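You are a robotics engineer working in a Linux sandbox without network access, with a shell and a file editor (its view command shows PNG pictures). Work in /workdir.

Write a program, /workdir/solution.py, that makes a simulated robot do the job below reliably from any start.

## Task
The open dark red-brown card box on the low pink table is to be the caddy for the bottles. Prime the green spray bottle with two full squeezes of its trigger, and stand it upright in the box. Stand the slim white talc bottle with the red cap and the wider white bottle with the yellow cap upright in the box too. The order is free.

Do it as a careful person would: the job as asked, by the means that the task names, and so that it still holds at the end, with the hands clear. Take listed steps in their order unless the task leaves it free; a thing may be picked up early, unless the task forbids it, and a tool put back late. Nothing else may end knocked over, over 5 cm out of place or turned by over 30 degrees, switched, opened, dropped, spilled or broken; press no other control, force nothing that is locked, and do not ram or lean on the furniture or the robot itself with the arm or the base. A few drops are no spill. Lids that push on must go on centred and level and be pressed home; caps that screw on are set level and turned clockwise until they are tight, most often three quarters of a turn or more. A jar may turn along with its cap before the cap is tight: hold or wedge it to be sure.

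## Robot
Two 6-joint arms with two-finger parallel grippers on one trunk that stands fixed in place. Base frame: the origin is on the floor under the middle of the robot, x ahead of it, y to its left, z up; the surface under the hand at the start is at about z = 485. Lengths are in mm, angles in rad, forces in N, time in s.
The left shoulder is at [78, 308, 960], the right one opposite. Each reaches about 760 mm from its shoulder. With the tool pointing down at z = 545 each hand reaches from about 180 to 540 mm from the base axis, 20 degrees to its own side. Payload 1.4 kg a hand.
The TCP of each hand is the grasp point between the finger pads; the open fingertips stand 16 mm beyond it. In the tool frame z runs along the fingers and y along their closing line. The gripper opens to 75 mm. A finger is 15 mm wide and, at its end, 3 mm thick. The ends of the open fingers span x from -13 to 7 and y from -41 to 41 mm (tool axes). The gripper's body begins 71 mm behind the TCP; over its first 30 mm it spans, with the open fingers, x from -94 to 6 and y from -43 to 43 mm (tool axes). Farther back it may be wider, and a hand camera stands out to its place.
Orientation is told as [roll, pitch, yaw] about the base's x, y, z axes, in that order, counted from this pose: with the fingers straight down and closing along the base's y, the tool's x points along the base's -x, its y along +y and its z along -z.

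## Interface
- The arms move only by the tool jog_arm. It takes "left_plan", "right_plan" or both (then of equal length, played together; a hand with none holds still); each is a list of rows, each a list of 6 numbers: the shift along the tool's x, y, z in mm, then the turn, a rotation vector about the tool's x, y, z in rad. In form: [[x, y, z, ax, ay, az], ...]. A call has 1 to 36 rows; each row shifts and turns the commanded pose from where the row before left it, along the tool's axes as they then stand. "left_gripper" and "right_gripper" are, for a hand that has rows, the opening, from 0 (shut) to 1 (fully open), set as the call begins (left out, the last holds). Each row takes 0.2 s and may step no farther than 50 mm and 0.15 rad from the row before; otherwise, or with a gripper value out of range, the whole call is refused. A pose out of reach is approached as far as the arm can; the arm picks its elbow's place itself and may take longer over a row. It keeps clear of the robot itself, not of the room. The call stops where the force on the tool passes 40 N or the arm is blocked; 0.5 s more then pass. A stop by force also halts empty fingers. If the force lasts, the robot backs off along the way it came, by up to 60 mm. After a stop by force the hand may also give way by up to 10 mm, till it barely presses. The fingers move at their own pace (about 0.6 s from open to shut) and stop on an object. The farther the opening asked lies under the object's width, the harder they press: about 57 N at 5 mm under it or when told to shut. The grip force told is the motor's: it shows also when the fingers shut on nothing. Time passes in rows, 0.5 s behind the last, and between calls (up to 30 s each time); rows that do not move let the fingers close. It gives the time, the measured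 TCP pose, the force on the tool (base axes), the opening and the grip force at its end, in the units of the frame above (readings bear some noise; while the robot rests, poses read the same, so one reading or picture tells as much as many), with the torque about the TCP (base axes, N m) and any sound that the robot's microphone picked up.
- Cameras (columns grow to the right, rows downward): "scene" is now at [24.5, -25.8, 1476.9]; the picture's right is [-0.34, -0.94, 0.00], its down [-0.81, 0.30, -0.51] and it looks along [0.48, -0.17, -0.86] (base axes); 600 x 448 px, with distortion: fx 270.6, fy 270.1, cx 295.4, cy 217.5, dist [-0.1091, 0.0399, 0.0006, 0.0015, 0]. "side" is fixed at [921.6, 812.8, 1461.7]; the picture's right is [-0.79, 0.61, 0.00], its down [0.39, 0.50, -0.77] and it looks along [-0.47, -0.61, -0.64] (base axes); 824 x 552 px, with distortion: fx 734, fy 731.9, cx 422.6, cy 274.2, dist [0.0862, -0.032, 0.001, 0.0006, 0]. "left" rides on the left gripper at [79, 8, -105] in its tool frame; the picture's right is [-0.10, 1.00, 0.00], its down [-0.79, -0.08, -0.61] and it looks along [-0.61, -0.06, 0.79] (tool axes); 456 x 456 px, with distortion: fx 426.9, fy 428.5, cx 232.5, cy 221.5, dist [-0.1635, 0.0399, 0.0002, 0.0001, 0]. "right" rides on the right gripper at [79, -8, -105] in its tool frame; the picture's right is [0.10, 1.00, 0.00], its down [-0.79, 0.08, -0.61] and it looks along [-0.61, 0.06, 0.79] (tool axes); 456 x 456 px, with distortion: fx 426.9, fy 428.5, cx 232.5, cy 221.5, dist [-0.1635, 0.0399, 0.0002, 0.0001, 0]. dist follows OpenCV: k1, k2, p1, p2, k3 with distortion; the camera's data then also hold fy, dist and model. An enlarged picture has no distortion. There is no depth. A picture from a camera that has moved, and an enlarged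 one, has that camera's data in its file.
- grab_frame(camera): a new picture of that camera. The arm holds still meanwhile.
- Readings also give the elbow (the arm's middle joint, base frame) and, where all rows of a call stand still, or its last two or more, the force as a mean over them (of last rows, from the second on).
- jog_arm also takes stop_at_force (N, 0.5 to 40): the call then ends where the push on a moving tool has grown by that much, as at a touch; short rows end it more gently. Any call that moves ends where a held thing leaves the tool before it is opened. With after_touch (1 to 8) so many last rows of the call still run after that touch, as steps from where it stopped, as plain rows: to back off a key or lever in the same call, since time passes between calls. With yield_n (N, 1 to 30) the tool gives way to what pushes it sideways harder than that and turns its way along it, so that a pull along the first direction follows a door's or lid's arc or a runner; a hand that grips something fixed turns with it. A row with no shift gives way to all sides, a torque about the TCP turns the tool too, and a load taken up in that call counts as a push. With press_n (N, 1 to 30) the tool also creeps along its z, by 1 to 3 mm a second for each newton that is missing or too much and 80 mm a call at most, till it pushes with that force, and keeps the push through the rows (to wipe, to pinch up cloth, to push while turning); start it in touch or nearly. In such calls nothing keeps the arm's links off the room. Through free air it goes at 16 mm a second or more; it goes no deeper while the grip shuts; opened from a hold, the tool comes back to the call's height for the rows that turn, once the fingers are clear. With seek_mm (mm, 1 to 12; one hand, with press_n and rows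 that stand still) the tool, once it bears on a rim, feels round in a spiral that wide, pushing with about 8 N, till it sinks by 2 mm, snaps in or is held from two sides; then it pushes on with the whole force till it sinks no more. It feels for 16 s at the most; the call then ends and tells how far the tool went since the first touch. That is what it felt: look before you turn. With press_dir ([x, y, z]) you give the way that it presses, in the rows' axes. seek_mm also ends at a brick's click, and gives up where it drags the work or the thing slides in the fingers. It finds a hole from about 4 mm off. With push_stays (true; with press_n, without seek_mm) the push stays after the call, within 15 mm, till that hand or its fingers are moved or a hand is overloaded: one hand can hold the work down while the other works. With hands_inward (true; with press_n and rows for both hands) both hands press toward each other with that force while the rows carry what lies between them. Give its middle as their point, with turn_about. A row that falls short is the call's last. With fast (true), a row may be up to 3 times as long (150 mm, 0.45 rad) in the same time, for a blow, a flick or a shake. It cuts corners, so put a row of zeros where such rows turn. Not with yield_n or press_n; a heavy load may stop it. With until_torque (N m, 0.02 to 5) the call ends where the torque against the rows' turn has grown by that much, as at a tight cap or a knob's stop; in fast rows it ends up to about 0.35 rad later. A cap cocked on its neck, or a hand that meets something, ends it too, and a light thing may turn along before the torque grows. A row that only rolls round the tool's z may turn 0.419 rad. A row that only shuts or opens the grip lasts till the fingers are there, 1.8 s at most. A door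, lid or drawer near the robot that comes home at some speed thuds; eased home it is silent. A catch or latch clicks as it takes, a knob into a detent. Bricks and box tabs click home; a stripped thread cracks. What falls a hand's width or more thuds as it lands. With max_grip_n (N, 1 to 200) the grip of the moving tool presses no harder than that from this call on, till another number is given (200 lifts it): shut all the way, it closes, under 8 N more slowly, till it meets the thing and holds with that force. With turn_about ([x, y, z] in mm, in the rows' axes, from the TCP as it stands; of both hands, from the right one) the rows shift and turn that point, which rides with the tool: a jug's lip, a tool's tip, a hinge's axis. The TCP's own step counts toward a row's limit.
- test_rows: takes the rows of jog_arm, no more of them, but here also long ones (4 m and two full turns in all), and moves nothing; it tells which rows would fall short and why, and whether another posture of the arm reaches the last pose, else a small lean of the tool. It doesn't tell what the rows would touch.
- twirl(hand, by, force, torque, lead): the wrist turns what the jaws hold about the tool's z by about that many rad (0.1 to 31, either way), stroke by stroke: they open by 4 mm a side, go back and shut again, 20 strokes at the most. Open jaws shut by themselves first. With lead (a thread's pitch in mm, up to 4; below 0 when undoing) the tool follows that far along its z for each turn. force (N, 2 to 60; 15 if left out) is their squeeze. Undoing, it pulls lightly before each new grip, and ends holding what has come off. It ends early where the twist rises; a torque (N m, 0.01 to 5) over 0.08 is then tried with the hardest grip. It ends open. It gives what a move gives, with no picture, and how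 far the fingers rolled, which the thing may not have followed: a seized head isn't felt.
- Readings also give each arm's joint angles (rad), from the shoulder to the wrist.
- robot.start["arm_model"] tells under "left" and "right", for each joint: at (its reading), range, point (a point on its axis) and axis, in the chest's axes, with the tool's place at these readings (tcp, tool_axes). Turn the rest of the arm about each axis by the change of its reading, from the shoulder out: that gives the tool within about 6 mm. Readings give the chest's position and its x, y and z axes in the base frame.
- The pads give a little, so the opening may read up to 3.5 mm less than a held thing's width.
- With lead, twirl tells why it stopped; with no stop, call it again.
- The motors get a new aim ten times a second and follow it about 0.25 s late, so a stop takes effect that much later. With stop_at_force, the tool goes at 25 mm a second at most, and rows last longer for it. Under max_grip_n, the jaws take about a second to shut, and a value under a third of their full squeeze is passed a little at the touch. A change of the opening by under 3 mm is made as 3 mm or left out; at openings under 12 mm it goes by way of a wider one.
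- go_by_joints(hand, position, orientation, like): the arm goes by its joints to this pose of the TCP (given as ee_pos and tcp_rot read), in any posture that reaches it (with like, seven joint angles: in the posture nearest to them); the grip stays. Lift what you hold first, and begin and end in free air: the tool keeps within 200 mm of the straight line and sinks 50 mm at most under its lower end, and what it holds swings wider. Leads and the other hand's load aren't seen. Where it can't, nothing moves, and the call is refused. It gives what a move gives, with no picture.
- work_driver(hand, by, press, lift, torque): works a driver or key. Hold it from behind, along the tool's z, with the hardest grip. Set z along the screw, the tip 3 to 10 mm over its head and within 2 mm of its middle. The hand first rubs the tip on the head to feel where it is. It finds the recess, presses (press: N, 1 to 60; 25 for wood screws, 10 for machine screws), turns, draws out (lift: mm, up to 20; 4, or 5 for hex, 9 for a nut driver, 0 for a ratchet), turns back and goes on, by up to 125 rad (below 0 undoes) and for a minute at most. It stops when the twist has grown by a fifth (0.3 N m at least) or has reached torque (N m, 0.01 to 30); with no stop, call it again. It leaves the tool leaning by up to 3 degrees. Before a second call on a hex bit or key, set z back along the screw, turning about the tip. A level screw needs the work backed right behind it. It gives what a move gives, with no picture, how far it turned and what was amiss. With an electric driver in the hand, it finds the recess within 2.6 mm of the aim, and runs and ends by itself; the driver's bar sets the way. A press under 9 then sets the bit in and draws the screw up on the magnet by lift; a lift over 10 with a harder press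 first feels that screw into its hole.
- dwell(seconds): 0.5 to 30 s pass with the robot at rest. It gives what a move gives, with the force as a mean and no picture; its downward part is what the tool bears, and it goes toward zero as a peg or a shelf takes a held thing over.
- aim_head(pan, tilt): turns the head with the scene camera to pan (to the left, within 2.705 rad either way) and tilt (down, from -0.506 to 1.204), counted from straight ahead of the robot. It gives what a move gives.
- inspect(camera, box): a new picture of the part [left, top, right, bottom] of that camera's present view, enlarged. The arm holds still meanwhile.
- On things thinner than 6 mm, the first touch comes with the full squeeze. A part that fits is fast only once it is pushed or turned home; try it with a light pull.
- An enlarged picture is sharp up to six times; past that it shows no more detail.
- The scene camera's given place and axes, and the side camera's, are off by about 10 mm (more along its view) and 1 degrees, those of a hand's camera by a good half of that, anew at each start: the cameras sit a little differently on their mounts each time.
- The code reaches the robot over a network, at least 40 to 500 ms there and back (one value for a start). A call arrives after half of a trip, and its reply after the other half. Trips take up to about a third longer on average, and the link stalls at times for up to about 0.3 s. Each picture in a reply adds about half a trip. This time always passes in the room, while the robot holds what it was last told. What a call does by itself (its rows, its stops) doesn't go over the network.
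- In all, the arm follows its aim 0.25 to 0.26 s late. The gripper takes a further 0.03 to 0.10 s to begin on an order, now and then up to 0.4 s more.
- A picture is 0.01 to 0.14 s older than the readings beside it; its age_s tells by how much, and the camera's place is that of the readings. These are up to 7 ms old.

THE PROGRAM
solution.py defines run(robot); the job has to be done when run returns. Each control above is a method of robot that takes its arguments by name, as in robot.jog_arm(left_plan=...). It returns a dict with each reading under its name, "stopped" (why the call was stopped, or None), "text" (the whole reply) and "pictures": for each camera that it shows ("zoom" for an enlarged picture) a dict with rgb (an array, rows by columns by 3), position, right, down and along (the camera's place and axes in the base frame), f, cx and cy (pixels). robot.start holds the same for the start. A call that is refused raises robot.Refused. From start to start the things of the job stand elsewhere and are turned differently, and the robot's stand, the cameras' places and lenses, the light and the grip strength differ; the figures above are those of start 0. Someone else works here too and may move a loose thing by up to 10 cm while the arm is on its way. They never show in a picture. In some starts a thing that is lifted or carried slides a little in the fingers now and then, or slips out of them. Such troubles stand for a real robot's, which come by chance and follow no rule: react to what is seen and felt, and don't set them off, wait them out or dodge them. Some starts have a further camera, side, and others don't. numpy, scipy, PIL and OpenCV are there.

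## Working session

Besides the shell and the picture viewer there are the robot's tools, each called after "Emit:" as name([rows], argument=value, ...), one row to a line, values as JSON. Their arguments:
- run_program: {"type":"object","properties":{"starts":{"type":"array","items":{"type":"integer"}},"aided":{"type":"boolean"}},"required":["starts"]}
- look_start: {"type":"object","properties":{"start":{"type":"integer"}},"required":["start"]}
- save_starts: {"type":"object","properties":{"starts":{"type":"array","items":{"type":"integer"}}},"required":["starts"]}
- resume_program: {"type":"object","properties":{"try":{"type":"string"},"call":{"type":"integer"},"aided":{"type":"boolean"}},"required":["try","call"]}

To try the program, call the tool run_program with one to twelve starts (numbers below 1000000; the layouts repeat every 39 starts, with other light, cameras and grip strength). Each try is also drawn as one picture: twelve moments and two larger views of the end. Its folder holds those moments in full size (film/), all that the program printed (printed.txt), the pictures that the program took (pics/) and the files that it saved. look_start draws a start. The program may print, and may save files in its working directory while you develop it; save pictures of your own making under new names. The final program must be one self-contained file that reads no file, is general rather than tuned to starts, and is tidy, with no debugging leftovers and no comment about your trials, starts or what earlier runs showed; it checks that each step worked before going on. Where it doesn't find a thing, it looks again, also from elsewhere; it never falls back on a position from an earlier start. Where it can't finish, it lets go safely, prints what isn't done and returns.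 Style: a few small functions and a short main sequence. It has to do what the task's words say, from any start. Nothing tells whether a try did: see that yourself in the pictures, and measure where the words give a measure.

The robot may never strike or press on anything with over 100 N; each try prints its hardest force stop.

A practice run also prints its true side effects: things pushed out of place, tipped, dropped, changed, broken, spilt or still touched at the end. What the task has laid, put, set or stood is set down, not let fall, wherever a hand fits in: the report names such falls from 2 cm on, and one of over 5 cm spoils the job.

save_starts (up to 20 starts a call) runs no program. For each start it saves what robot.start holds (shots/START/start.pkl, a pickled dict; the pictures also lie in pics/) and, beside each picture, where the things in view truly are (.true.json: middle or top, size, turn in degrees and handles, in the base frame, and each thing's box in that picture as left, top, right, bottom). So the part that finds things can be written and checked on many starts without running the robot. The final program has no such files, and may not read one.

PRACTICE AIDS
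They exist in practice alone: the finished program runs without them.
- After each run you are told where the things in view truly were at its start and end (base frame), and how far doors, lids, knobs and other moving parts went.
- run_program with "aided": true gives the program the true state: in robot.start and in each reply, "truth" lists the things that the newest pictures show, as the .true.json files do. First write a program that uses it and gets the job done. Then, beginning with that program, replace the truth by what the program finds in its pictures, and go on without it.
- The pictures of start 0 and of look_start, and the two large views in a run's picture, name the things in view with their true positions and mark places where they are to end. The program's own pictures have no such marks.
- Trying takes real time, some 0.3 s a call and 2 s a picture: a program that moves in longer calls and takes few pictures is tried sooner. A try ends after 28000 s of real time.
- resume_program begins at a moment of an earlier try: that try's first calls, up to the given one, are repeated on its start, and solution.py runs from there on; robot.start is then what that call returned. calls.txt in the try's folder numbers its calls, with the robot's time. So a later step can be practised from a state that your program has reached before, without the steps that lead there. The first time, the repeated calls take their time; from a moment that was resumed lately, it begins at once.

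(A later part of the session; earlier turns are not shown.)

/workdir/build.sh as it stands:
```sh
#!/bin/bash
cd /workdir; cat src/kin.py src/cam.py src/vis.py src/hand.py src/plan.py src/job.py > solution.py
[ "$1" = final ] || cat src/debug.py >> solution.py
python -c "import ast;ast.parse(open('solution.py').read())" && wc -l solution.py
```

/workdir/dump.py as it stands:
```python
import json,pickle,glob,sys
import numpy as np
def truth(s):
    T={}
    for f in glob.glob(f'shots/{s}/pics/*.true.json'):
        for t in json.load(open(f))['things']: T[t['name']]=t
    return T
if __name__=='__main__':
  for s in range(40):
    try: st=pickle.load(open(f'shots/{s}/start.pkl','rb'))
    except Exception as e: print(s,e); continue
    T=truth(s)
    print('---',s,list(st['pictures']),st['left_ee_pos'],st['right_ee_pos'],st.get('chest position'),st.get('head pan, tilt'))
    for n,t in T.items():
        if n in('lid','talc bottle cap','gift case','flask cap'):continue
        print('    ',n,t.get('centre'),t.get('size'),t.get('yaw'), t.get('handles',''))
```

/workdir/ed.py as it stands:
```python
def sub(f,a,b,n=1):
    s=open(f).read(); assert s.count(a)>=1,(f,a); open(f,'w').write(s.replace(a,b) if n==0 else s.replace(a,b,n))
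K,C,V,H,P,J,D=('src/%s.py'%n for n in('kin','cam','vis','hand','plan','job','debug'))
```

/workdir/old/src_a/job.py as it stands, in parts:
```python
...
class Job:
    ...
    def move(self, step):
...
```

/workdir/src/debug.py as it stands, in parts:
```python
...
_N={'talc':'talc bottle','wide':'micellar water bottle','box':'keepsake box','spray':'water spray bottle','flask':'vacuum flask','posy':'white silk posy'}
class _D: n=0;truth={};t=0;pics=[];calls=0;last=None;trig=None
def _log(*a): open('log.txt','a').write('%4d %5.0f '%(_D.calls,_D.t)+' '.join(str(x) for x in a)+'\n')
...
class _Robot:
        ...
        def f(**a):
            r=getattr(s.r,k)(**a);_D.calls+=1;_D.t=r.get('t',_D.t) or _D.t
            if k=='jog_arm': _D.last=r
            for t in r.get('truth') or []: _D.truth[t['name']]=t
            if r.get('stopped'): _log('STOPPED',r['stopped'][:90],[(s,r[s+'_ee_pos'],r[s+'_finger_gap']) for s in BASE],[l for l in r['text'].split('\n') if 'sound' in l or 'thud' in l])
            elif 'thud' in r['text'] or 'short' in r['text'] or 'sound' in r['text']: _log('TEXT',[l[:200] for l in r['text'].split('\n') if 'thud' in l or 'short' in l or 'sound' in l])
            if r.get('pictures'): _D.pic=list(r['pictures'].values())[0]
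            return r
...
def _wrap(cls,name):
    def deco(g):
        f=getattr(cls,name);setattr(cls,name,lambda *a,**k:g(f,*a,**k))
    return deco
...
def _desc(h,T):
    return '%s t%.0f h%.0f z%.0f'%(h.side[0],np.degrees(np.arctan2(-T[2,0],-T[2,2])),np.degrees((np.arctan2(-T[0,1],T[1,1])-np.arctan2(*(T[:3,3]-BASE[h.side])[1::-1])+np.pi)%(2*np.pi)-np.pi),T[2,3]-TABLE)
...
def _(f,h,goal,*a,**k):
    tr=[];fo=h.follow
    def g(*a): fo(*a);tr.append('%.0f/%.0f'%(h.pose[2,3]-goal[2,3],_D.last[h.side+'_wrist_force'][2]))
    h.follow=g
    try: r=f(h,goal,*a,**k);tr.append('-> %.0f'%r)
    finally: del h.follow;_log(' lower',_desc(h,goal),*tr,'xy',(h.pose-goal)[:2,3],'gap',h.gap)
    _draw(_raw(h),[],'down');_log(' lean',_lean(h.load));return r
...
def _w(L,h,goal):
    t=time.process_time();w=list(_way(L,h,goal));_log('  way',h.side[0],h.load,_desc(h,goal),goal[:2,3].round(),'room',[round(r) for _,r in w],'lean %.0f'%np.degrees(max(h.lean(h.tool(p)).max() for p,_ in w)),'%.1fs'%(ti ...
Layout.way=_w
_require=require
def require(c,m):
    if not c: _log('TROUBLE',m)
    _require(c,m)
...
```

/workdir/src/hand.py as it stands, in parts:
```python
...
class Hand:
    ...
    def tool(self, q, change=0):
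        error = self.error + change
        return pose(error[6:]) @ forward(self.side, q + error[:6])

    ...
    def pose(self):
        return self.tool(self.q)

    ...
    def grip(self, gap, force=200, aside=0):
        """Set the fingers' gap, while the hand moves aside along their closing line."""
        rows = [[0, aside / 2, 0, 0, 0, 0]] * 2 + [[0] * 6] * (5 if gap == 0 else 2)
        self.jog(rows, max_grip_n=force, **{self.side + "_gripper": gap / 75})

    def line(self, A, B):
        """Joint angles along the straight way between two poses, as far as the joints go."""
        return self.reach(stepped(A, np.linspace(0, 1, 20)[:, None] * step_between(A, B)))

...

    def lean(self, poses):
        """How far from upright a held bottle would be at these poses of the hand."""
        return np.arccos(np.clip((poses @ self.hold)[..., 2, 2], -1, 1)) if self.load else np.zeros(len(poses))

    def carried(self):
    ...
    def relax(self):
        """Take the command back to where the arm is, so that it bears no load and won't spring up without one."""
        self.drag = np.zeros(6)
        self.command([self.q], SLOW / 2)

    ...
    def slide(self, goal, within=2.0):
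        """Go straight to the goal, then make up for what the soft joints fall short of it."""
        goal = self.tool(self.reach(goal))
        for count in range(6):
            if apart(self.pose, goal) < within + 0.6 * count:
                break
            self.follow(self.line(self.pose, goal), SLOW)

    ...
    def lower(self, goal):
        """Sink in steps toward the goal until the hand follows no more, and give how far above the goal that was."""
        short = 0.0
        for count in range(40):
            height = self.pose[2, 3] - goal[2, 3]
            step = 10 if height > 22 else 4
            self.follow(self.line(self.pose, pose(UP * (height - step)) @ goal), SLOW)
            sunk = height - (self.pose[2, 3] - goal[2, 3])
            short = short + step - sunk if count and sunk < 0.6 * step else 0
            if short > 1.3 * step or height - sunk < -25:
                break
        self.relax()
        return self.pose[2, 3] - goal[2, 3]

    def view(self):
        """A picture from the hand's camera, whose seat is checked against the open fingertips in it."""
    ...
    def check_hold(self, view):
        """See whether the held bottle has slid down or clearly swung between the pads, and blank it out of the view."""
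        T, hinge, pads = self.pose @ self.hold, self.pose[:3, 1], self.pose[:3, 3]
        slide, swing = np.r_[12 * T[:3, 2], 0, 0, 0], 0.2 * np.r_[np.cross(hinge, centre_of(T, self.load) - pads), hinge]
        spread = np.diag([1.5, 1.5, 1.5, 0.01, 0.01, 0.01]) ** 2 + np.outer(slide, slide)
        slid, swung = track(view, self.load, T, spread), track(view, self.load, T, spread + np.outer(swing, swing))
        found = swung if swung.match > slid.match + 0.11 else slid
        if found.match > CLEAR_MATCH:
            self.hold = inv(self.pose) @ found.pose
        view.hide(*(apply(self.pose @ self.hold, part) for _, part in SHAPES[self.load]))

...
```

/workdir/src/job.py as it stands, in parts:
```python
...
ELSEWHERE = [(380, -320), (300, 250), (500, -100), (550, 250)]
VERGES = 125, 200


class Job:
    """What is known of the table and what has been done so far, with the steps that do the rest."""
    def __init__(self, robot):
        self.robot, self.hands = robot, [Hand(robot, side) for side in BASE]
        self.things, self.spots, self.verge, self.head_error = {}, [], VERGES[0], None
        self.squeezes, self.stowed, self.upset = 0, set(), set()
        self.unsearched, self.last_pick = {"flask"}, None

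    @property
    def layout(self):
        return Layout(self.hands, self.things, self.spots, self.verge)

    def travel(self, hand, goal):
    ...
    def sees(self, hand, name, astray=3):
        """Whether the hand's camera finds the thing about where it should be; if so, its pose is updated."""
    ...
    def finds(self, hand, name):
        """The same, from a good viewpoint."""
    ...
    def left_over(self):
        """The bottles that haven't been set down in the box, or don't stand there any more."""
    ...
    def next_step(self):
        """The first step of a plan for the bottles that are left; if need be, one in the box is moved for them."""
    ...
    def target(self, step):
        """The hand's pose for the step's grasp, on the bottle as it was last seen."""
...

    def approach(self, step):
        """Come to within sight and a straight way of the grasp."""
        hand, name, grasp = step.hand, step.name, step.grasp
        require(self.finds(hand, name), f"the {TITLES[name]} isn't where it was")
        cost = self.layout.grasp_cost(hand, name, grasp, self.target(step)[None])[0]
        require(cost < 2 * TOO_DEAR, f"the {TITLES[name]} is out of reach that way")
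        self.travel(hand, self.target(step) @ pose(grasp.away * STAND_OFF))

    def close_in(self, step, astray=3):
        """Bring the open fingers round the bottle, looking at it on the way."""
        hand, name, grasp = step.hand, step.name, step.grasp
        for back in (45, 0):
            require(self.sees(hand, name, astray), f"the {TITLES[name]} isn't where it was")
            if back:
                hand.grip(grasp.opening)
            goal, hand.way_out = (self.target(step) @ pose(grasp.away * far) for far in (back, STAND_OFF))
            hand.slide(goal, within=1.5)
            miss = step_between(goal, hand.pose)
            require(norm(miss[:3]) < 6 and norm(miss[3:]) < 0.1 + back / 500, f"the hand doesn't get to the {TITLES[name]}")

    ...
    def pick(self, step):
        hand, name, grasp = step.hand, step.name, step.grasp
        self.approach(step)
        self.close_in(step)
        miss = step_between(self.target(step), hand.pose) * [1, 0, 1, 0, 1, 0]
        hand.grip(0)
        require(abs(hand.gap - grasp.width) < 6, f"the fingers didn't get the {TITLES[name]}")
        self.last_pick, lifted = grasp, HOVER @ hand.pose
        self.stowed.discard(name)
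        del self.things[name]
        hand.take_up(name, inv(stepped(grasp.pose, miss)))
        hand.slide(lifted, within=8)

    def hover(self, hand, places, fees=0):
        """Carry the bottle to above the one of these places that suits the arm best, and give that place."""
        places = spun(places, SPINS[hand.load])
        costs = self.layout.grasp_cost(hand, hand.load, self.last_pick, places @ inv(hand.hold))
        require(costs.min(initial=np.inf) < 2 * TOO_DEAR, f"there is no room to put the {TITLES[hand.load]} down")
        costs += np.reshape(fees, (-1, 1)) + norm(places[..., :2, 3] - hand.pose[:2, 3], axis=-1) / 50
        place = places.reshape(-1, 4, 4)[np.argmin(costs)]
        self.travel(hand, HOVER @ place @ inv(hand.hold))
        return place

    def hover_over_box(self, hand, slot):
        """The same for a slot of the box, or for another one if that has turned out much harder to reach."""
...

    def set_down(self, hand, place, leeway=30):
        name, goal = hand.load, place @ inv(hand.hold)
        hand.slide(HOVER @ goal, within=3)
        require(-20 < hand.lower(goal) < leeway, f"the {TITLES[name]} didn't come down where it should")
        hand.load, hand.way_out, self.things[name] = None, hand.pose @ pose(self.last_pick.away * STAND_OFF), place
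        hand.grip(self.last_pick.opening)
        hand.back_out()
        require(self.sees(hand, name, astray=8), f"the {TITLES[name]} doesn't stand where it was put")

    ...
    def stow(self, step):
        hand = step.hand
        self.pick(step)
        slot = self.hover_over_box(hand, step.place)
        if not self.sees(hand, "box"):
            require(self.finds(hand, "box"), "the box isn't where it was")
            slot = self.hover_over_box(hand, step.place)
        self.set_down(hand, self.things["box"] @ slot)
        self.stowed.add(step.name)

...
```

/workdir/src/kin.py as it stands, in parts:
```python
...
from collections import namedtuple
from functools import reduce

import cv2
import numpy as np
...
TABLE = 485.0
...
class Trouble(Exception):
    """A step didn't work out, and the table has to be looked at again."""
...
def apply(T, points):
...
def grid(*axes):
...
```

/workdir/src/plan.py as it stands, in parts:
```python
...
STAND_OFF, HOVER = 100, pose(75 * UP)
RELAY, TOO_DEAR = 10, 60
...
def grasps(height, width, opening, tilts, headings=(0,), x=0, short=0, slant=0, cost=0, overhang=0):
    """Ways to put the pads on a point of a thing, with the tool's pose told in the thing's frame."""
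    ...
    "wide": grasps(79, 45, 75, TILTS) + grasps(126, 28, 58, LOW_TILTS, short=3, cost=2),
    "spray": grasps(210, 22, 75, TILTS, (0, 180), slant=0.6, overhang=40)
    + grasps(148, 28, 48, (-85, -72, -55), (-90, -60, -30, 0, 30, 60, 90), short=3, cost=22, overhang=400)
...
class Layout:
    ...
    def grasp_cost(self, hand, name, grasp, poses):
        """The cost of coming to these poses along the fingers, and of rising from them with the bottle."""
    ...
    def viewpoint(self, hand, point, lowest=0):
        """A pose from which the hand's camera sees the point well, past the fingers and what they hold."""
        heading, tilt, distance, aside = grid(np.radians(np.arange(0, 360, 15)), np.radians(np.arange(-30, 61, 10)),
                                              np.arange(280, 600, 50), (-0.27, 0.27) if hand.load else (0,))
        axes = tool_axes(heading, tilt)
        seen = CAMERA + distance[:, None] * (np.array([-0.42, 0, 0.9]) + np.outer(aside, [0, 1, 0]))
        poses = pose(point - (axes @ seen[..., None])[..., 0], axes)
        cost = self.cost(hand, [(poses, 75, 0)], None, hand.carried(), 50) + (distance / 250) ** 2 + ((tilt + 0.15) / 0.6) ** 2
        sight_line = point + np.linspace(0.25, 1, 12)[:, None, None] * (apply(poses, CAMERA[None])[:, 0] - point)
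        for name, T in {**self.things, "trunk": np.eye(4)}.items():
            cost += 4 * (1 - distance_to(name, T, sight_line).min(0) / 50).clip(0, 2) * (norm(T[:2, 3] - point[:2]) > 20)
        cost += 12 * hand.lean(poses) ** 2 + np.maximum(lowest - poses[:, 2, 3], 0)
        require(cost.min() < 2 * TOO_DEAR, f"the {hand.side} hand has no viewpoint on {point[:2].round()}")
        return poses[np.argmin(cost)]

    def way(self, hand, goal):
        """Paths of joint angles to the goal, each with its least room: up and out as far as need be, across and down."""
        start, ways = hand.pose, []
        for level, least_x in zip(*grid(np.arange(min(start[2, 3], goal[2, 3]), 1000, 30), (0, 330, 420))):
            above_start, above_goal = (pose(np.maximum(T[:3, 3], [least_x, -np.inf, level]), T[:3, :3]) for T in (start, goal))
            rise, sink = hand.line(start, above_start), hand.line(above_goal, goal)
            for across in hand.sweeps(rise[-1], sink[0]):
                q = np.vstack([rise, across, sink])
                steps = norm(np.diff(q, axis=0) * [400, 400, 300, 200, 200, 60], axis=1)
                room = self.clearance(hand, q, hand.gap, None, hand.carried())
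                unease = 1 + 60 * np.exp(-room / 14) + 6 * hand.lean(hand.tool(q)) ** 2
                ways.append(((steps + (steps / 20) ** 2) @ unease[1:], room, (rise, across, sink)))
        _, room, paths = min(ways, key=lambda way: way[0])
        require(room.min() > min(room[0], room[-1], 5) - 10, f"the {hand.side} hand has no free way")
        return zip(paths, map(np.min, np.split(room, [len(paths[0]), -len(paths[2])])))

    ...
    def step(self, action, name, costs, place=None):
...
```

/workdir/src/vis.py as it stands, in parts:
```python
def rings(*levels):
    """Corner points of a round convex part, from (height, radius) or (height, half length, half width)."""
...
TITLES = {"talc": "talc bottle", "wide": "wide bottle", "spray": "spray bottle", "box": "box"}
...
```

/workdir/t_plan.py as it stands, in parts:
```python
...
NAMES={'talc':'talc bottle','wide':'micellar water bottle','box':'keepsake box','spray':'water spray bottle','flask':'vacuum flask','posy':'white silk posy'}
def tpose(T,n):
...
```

```bash
cd /workdir; cat > e.py <<'EOF'
from ed import *
# reach check
sub(J,'''    def approach(self, step):
        """Come to within sight and a straight way of the grasp."""
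        hand, name, grasp = step.hand, step.name, step.grasp
        require(self.finds(hand, name), f"the {TITLES[name]} isn't where it was")
        cost = self.layout.grasp_cost(hand, name, grasp, self.target(step)[None])[0]
        require(cost < 2 * TOO_DEAR, f"the {TITLES[name]} is out of reach that way")
        self.travel(hand, self.target(step) @ pose(grasp.away * STAND_OFF))
''','''    def check_reach(self, step):
        cost = self.layout.grasp_cost(step.hand, step.name, step.grasp, self.target(step)[None])[0]
        require(cost < 2 * TOO_DEAR, f"the {TITLES[step.name]} is out of reach that way")

    def approach(self, step):
        """Come to within sight and a straight way of the grasp."""
        require(self.finds(step.hand, step.name), f"the {TITLES[step.name]} isn't where it was")
        self.check_reach(step)
        self.travel(step.hand, self.target(step) @ pose(step.grasp.away * STAND_OFF))
''')
sub(J,'''            if back:
                hand.grip(grasp.opening)
''','''            if back:
                self.check_reach(step)
                hand.grip(grasp.opening)
''')
# set down with retries
sub(J,'''    def set_down(self, hand, place, leeway=30):
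        name, goal = hand.load, place @ inv(hand.hold)
        hand.slide(HOVER @ goal, within=3)
        require(-20 < hand.lower(goal) < leeway, f"the {TITLES[name]} didn't come down where it should")
        hand.load,''','''    def set_down(self, hand, *places, leeway=30):
        """Let go of the bottle at the first of these places where it comes down all the way."""
        name = hand.load
        for place in places:
            goal = place @ inv(hand.hold)
            hand.slide(HOVER @ goal, within=3)
            if -20 < hand.lower(goal) < leeway:
                break
            hand.slide(HOVER @ goal, within=5)
            hand.check_hold(hand.view())
        else:
            raise Trouble(f"the {TITLES[name]} didn't come down where it should")
        hand.relax()
        hand.load,''')
sub(H,'''        self.relax()
        return self.pose[2, 3] - goal[2, 3]''','''        return self.pose[2, 3] - goal[2, 3]''')
sub(J,'''        hand = step.hand
        self.pick(step)
        slot = self.hover_over_box(hand, step.place)
        if not self.sees(hand, "box"):
            require(self.finds(hand, "box"), "the box isn't where it was")
            slot = self.hover_over_box(hand, step.place)
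        self.set_down(hand, self.things["box"] @ slot)
''','''        """The heavy spray bottle would swing if the hand leant over to see the box, so it is looked at beforehand."""
        hand = step.hand
        require(self.finds(hand, "box"), "the box isn't where it was")
        self.pick(step)
        slot = self.hover_over_box(hand, step.place)
        if not self.sees(hand, "box") and step.name != "spray":
            require(self.finds(hand, "box"), "the box isn't where it was")
            slot = self.hover_over_box(hand, step.place)
        inward = -np.r_[slot[:2, 3], 0] / (norm(slot[:2, 3]) + 1)
        self.set_down(hand, *self.things["box"] @ pose(np.outer(OFF_THE_RIM, inward)) @ slot)
''')
sub(J,"VERGES = 125, 200\n","VERGES, OFF_THE_RIM = (125, 200), (0, 12, 22)\n")
# back near where it came from
sub(J,"        self.unsearched, self.last_pick = {\"flask\"}, None\n","        self.unsearched, self.last_pick, self.taken_from = {\"flask\"}, None, None\n")
sub(J,'''        self.last_pick, lifted = grasp, HOVER @ hand.pose
        self.stowed.discard(name)
        del self.things[name]
''','''        self.last_pick, self.taken_from, lifted = grasp, self.things.pop(name), HOVER @ hand.pose
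        self.stowed.discard(name)
''')
sub(J,'''        costs += np.reshape(fees, (-1, 1)) + norm(places[..., :2, 3] - hand.pose[:2, 3], axis=-1) / 50
''','''        costs += np.reshape(fees, (-1, 1)) + norm(places[..., :2, 3] - self.taken_from[:2, 3], axis=-1) / 50
''')
# swing
sub(H,"found = swung if swung.match > slid.match + 0.11 else slid","found = swung if swung.match > slid.match + 0.11 and norm(swung.move[3:]) > 0.1 else slid")
sub(P,'"spray": grasps(210, 22,','"spray": grasps(206, 22,')
# low ways
sub(P,'''        """Paths of joint angles to the goal, each with its least room: up and out as far as need be, across and down."""
        start, ways = hand.pose, []
        for level, least_x in zip(*grid(np.arange(min(start[2, 3], goal[2, 3]), 1000, 30), (0, 330, 420))):
            above_start, above_goal = (pose(np.maximum(T[:3, 3], [least_x, -np.inf, level]), T[:3, :3]) for T in (start, goal))
            rise, sink = hand.line(start, above_start), hand.line(above_goal, goal)
''','''        """Paths of joint angles to the goal, each with its least room: up and out as far as need be, across and down.

        A bottle is rather carried round things than high above them.
        """
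        start, ways = hand.pose, []
        levels, detours = np.arange(min(start[2, 3], goal[2, 3]), 1000, 30), rings((0, 160))[::2] if hand.load else []
        for level, (least_x, detour) in product(levels, [(0, 0), (330, 0), (420, 0), *product([0], detours)]):
            above_start, above_goal = (pose(np.maximum(T[:3, 3], [least_x, -np.inf, level]), T[:3, :3]) for T in (start, goal))
            above_goal[:3, 3] += detour
            rise, sink = hand.line(start, above_start), hand.line(above_goal, goal)
''')
sub(P,'''                unease = 1 + 60 * np.exp(-room / 14) + 6 * hand.lean(hand.tool(q)) ** 2
''','''                unease = 1 + 60 * np.exp(-room / 14) + hand.unease(hand.tool(q))
''')
sub(P,"cost += 12 * hand.lean(poses) ** 2 + np","cost += 2 * hand.unease(poses) + np")
sub(H,'''    def lean(self, poses):
        """How far from upright a held bottle would be at these poses of the hand."""
        return np.arccos(np.clip((poses @ self.hold)[..., 2, 2], -1, 1)) if self.load else np.zeros(len(poses))
''','''    def unease(self, poses):
        """The cost of a held bottle leaning and being high over the table at these poses of the hand."""
        if not self.load:
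            return 0
        _, _, plumb, z = (poses @ self.hold)[:, 2].T
        return 12 * (1 - plumb) + ((z - TABLE) / 70) ** 2
''')
sub(K,"from functools import reduce\n","from functools import reduce\nfrom itertools import product\n")
sub(D,"'lean %.0f'%np.degrees(max(h.lean(h.tool(p)).max() for p,_ in w))","('lean %.0f foot %.0f'%(np.degrees(np.arccos(min((h.tool(p)@h.hold)[:,2,2].min() for p,_ in w).clip(-1,1))),max((h.tool(p)@h.hold)[:,2,3].max() for p,_ in w)-TABLE) if h.load else '')")
sub(D,"finally: del h.follow;","finally: del h.follow;")
sub(D,"_require=require\n","""@_wrap(Job,'set_down')
def _(f,j,*a,**k):
    _D.job=j;f(j,*a,**k)
@_wrap(Hand,'lower')
def _(f,h,goal):
    r=f(h,goal);n=h.load
    if 'keepsake box' in _D.truth and _N[n] in _D.truth and 'box' in _D.job.things:
        p=np.array([[-8.3*(n=='spray'),0,{'spray':112,'talc':55,'wide':68}[n]]])
        _log('ABS',n,_desc(h,goal),np.subtract(_D.truth[_N[n]]['centre'],_D.truth['keepsake box']['centre'])[:2]-apply(h.pose@h.hold,p)[0,:2]+_D.job.things['box'][:2,3])
    return r
_require=require
""")
EOF
python e.py; ./build.sh
cat > t_way.py <<'EOF'
exec(open('t_plan.py').read().split("if __name__")[0])
for s in eval(sys.argv[1]):
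    T=truth(s%39);things={n:tpose(T,n) for n in NAMES}
    j=Job(R);j.things=things;j.spots=[t[:2,3].copy() for t in things.values()];o='%2d'%s
    for it in range(10):
        if not j.left_over(): break
        st=j.next_step()
        if st is None: o+=' FAIL';break
        if st.action=='prime': j.squeezes=2;continue
        h=st.hand;g=st.grasp;P=st.place if st.action=='shift' else things['box']@st.place
        h.reading=HOVER@j.target(st);h.load,h.hold,h.gap=st.name,inv(g.pose),g.width;j.last_pick=g;j.taken_from=things.pop(st.name)
        def trav(h,goal):
            global o
            t=time.time();w=list(j.layout.way(h,goal));z=(h.tool(np.vstack([p for p,_ in w]))@h.hold)[:,:3,3];d=norm(np.diff(z,axis=0),axis=1)
            o+=' |%s %s foot %.0f/%.0f len %.0f room %s %.1fs'%(st.action,st.name[0],z[:,2].max()-TABLE,d@z[1:,2]/d.sum()-TABLE,d.sum(),[round(r) for _,r in w],time.time()-t)
        j.travel=trav;j.hover(h,P[None]);h.load=None;things[st.name]=P
        if st.action=='stow': j.stowed.add(st.name)
    print(o,flush=True)
EOF
export OMP_NUM_THREADS=1; (timeout 560 python t_way.py "[23,0,1,2,3,4,30]" > p0.txt &  timeout 560 python t_way.py "[33,34,35,36,37,38,28]" > p1.txt; wait); cat p0.txt p1.txt
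```

```text
1379 solution.py
23 |stow w foot 105/102 len 352 room [63, 51, 25] 1.7s |stow t foot 109/103 len 325 room [46, 18, 20] 1.2s |stow s foot 195/171 len 709 room [68, 35, 21] 0.9s
 0 |stow w foot 105/100 len 183 room [45, 48, 25] 1.4s |stow t foot 108/102 len 347 room [37, 21, 22] 1.2s |stow s foot 79/77 len 335 room [51, 13, 24] 1.1s
33 |stow w foot 105/101 len 257 room [31, 27, 25] 1.4s |stow t foot 79/70 len 222 room [28, 16, 26] 1.1s |shift s foot 75/71 len 202 room [69, 42, 42] 0.8s |stow s foot 195/162 len 445 room [62, 44, 23] 0.8s
34 |stow w foot 105/101 len 361 room [62, 32, 25] 1.5s |stow t foot 79/75 len 354 room [51, 43, 23] 1.4s |stow s foot 195/163 len 560 room [71, 32, 16] 0.7s
35 |stow w foot 105/100 len 217 room [70, 48, 25] 1.0s |stow t foot 105/97 len 332 room [47, 43, 26] 1.1s |shift s foot 75/74 len 327 room [65, 60, 42] 1.0s |stow s foot 167/143 len 350 room [42, 26, 16] 1.0s
36 |stow w foot 105/99 len 268 room [35, 26, 25] 1.4s |shift s foot 75/75 len 216 room [53, 21, 21] 0.9s |stow t foot 165/140 len 519 room [29, 9, 2] 1.3s |stow s foot 105/93 len 223 room [21, 49, 25] 0.9s
37 |stow w foot 105/100 len 382 room [47, 26, 23] 1.3s |stow t foot 105/85 len 398 room [41, 39, 26] 1.1s |shift s foot 75/75 len 62 room [52, 50, 51] 0.9s |shift s foot 75/75 len 40 room [70, 70, 71] 0.9s |stow s foot 165/144 len 436 room [71, 28, 16] 0.9s
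38 |stow w foot 105/100 len 277 room [45, 50, 25] 1.3s |stow t foot 105/95 len 275 room [37, 23, 23] 1.0s |stow s foot 135/127 len 423 room [71, 12, 14] 1.1s
28 |stow w foot 105/98 len 268 room [71, 45, 25] 1.4s |stow t foot 105/89 len 359 room [40, 31, 26] 1.3s |stow s foot 137/126 len 346 room [53, 14, 15] 1.0sTraceback (most recent call last):
  File "/workdir/t_way.py", line 16, in <module>
    j.travel=trav;j.hover(h,P[None]);h.load=None;things[st.name]=P
                  ~~~~~~~^^^^^^^^^^^
  File "<string>", line 1155, in hover
  File "/workdir/t_way.py", line 14, in trav
    t=time.time();w=list(j.layout.way(h,goal));z=(h.tool(np.vstack([p for p,_ in w]))@h.hold)[:,:3,3];d=norm(np.diff(z,axis=0),axis=1)
                         ~~~~~~~~~~~~^^^^^^^^
  File "<string>", line 880, in way
  File "<string>", line 29, in require
Trouble: the left hand has no free way
```

```bash
cd /workdir; cat > e.py <<'EOF'
from ed import *
sub(P,"rings((0, 160))[::2] if","rings((0, 90), (0, 160))[::2] if")
sub(P,"unease = 1 + 60 * np.exp(-room / 14) + hand","unease = 1 + 60 * np.exp(-room / 14) + 300 * np.exp(-room.clip(0) / 4) + hand")
EOF
python e.py; sed -i 's/t=time.time();w=list(j.layout.way(h,goal));/t=time.time();w=list(j.layout.way(h,goal));/; s/^for s in eval/def require(c,m):\n    global o\n    if not c: o+=" !!"+m\nfor s in eval/' t_way.py; export OMP_NUM_THREADS=1; (timeout 560 python t_way.py "[23,0,1,2,3,4,30]" > p0.txt &  timeout 560 python t_way.py "[33,34,35,36,37,38,28]" > p1.txt; wait); cat p0.txt p1.txt
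```

```text
23 |stow w foot 105/102 len 352 room [63, 51, 25] 2.9s |stow t foot 109/103 len 325 room [46, 18, 20] 1.8s |stow s foot 112/98 len 566 room [68, 34, 17] 1.9s
 0 |stow w foot 105/100 len 183 room [45, 48, 25] 2.3s |stow t foot 108/102 len 347 room [37, 21, 22] 1.6s |stow s foot 136/128 len 451 room [51, 23, 24] 2.1s
 1 |shift s foot 75/75 len 185 room [51, 46, 46] 1.9s |stow w foot 255/199 len 604 room [43, 26, 22] 2.9s |stow t foot 255/205 len 643 room [46, 25, 18] 2.3s |stow s foot 171/146 len 364 room [43, 27, 16] 1.7s
 2 |stow w foot 105/101 len 241 room [45, 49, 25] 2.0s |stow t foot 79/74 len 292 room [25, 25, 24] 2.1s |shift s foot 75/75 len 57 room [49, 48, 48] 1.5s |stow s foot 165/148 len 466 room [71, 20, 21] 1.1s
 3 |stow w foot 105/102 len 252 room [71, 40, 25] 2.3s |stow t foot 105/97 len 302 room [34, 30, 26] 2.0s |shift s foot 75/74 len 221 room [67, 65, 42] 1.2s |stow s foot 165/143 len 357 room [42, 27, 21] 1.5s
 4 |stow w foot 105/99 len 261 room [31, 37, 25] 1.9s |stow t foot 285/225 len 872 room [15, 34, 26] 1.7s |stow s foot 195/160 len 444 room [43, 44, 14] 1.8s
30 |stow w foot 105/101 len 360 room [58, 41, 25] 2.5s |shift s foot 75/74 len 42 room [63, 63, 71] 1.3s |stow t foot 138/124 len 464 room [63, 41, 26] 2.2s |shift s foot 75/74 len 160 room [71, 68, 50] 2.2s |stow s foot 105/101 len 217 room [50, 24, 24] 1.4s
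33 |stow w foot 105/101 len 257 room [31, 27, 25] 2.0s |stow t foot 79/70 len 222 room [28, 16, 26] 1.9s |shift s foot 75/71 len 202 room [69, 42, 42] 1.5s |stow s foot 195/162 len 445 room [62, 44, 23] 1.5s
34 |stow w foot 105/101 len 361 room [62, 32, 25] 2.3s |stow t foot 79/75 len 354 room [51, 43, 23] 2.2s |stow s foot 195/163 len 560 room [71, 32, 16] 1.0s
35 |stow w foot 105/100 len 217 room [70, 48, 25] 1.8s |stow t foot 105/97 len 332 room [47, 43, 26] 2.0s |shift s foot 75/74 len 173 room [65, 65, 42] 1.7s |stow s foot 167/143 len 350 room [42, 26, 16] 1.4s
36 |stow w foot 105/96 len 276 room [35, 39, 25] 2.4s |shift s foot 75/75 len 216 room [53, 21, 21] 1.6s |stow t foot 165/147 len 559 room [29, 14, 16] 2.3s |stow s foot 105/99 len 282 room [21, 30, 25] 1.4s
37 |stow w foot 105/97 len 368 room [47, 46, 23] 2.1s |stow t foot 105/85 len 398 room [41, 39, 26] 1.9s |shift s foot 75/75 len 62 room [52, 50, 51] 1.9s |shift s foot 75/75 len 40 room [70, 70, 71] 1.7s |stow s foot 165/144 len 436 room [71, 28, 16] 1.7s
38 |stow w foot 105/100 len 277 room [45, 50, 25] 2.1s |stow t foot 105/98 len 278 room [37, 32, 26] 2.2s |stow s foot 135/127 len 423 room [71, 12, 14] 1.9s
28 |stow w foot 105/98 len 268 room [71, 45, 25] 2.2s |stow t foot 105/89 len 359 room [40, 31, 26] 1.9s |stow s foot 170/148 len 406 room [53, 22, 15] 1.8s
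```

```bash
cd /workdir; sed -i 's|((z - TABLE) / 70) \*\* 2|((z - TABLE) / 100) ** 2|' src/hand.py; export OMP_NUM_THREADS=1; (timeout 560 python t_way.py "[23,0,1,2,4]" > p0.txt &  timeout 560 python t_way.py "[33,36,37,38,28]" > p1.txt; wait); cat p0.txt p1.txt | sed 's/ len [0-9]*//g; s/ [0-9.]*s / /g'; ./build.sh
```

```text
23 |stow w foot 105/102 room [63, 51, 25] |stow t foot 109/103 room [46, 18, 20] |stow foot 112/98 room [68, 34, 17] 1.9s
 0 |stow w foot 105/100 room [45, 48, 25] |stow t foot 108/102 room [37, 21, 22] |stow foot 136/128 room [51, 23, 24] 2.1s
 1 |shift foot 75/75 room [51, 46, 46] |stow w foot 285/216 room [43, 54, 25] |stow t foot 285/222 room [46, 55, 18] |stow foot 204/165 room [43, 51, 16] 1.7s
 2 |stow w foot 105/101 room [45, 49, 25] |stow t foot 105/97 room [23, 34, 26] |shift foot 75/75 room [49, 48, 48] |stow foot 195/168 room [71, 43, 21] 1.3s
 4 |stow w foot 135/121 room [37, 43, 25] |stow t foot 285/225 room [15, 34, 26] |stow foot 195/160 room [43, 44, 14] 1.8s
33 |stow w foot 105/101 room [31, 27, 25] |stow t foot 105/96 room [26, 17, 26] |shift foot 75/71 room [69, 42, 42] |stow foot 195/162 room [62, 44, 23] 1.4s
36 |stow w foot 105/96 room [35, 39, 25] |shift foot 106/100 room [53, 51, 21] |stow t foot 165/147 room [29, 14, 16] |stow foot 135/114 room [21, 52, 25] 1.6s
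37 |stow w foot 105/97 room [47, 46, 23] |stow t foot 105/85 room [41, 39, 26] |shift foot 75/75 room [52, 50, 51] |shift foot 75/75 room [70, 70, 71] |stow foot 165/144 room [71, 28, 16] 1.5s
38 |stow w foot 105/100 room [45, 50, 25] |stow t foot 105/98 room [37, 32, 26] |stow foot 196/170 room [71, 51, 14] 1.6s
28 |stow w foot 105/98 room [71, 45, 25] |stow t foot 105/89 room [40, 31, 26] |stow foot 202/168 room [53, 49, 15] 1.6s
1379 solution.py
```

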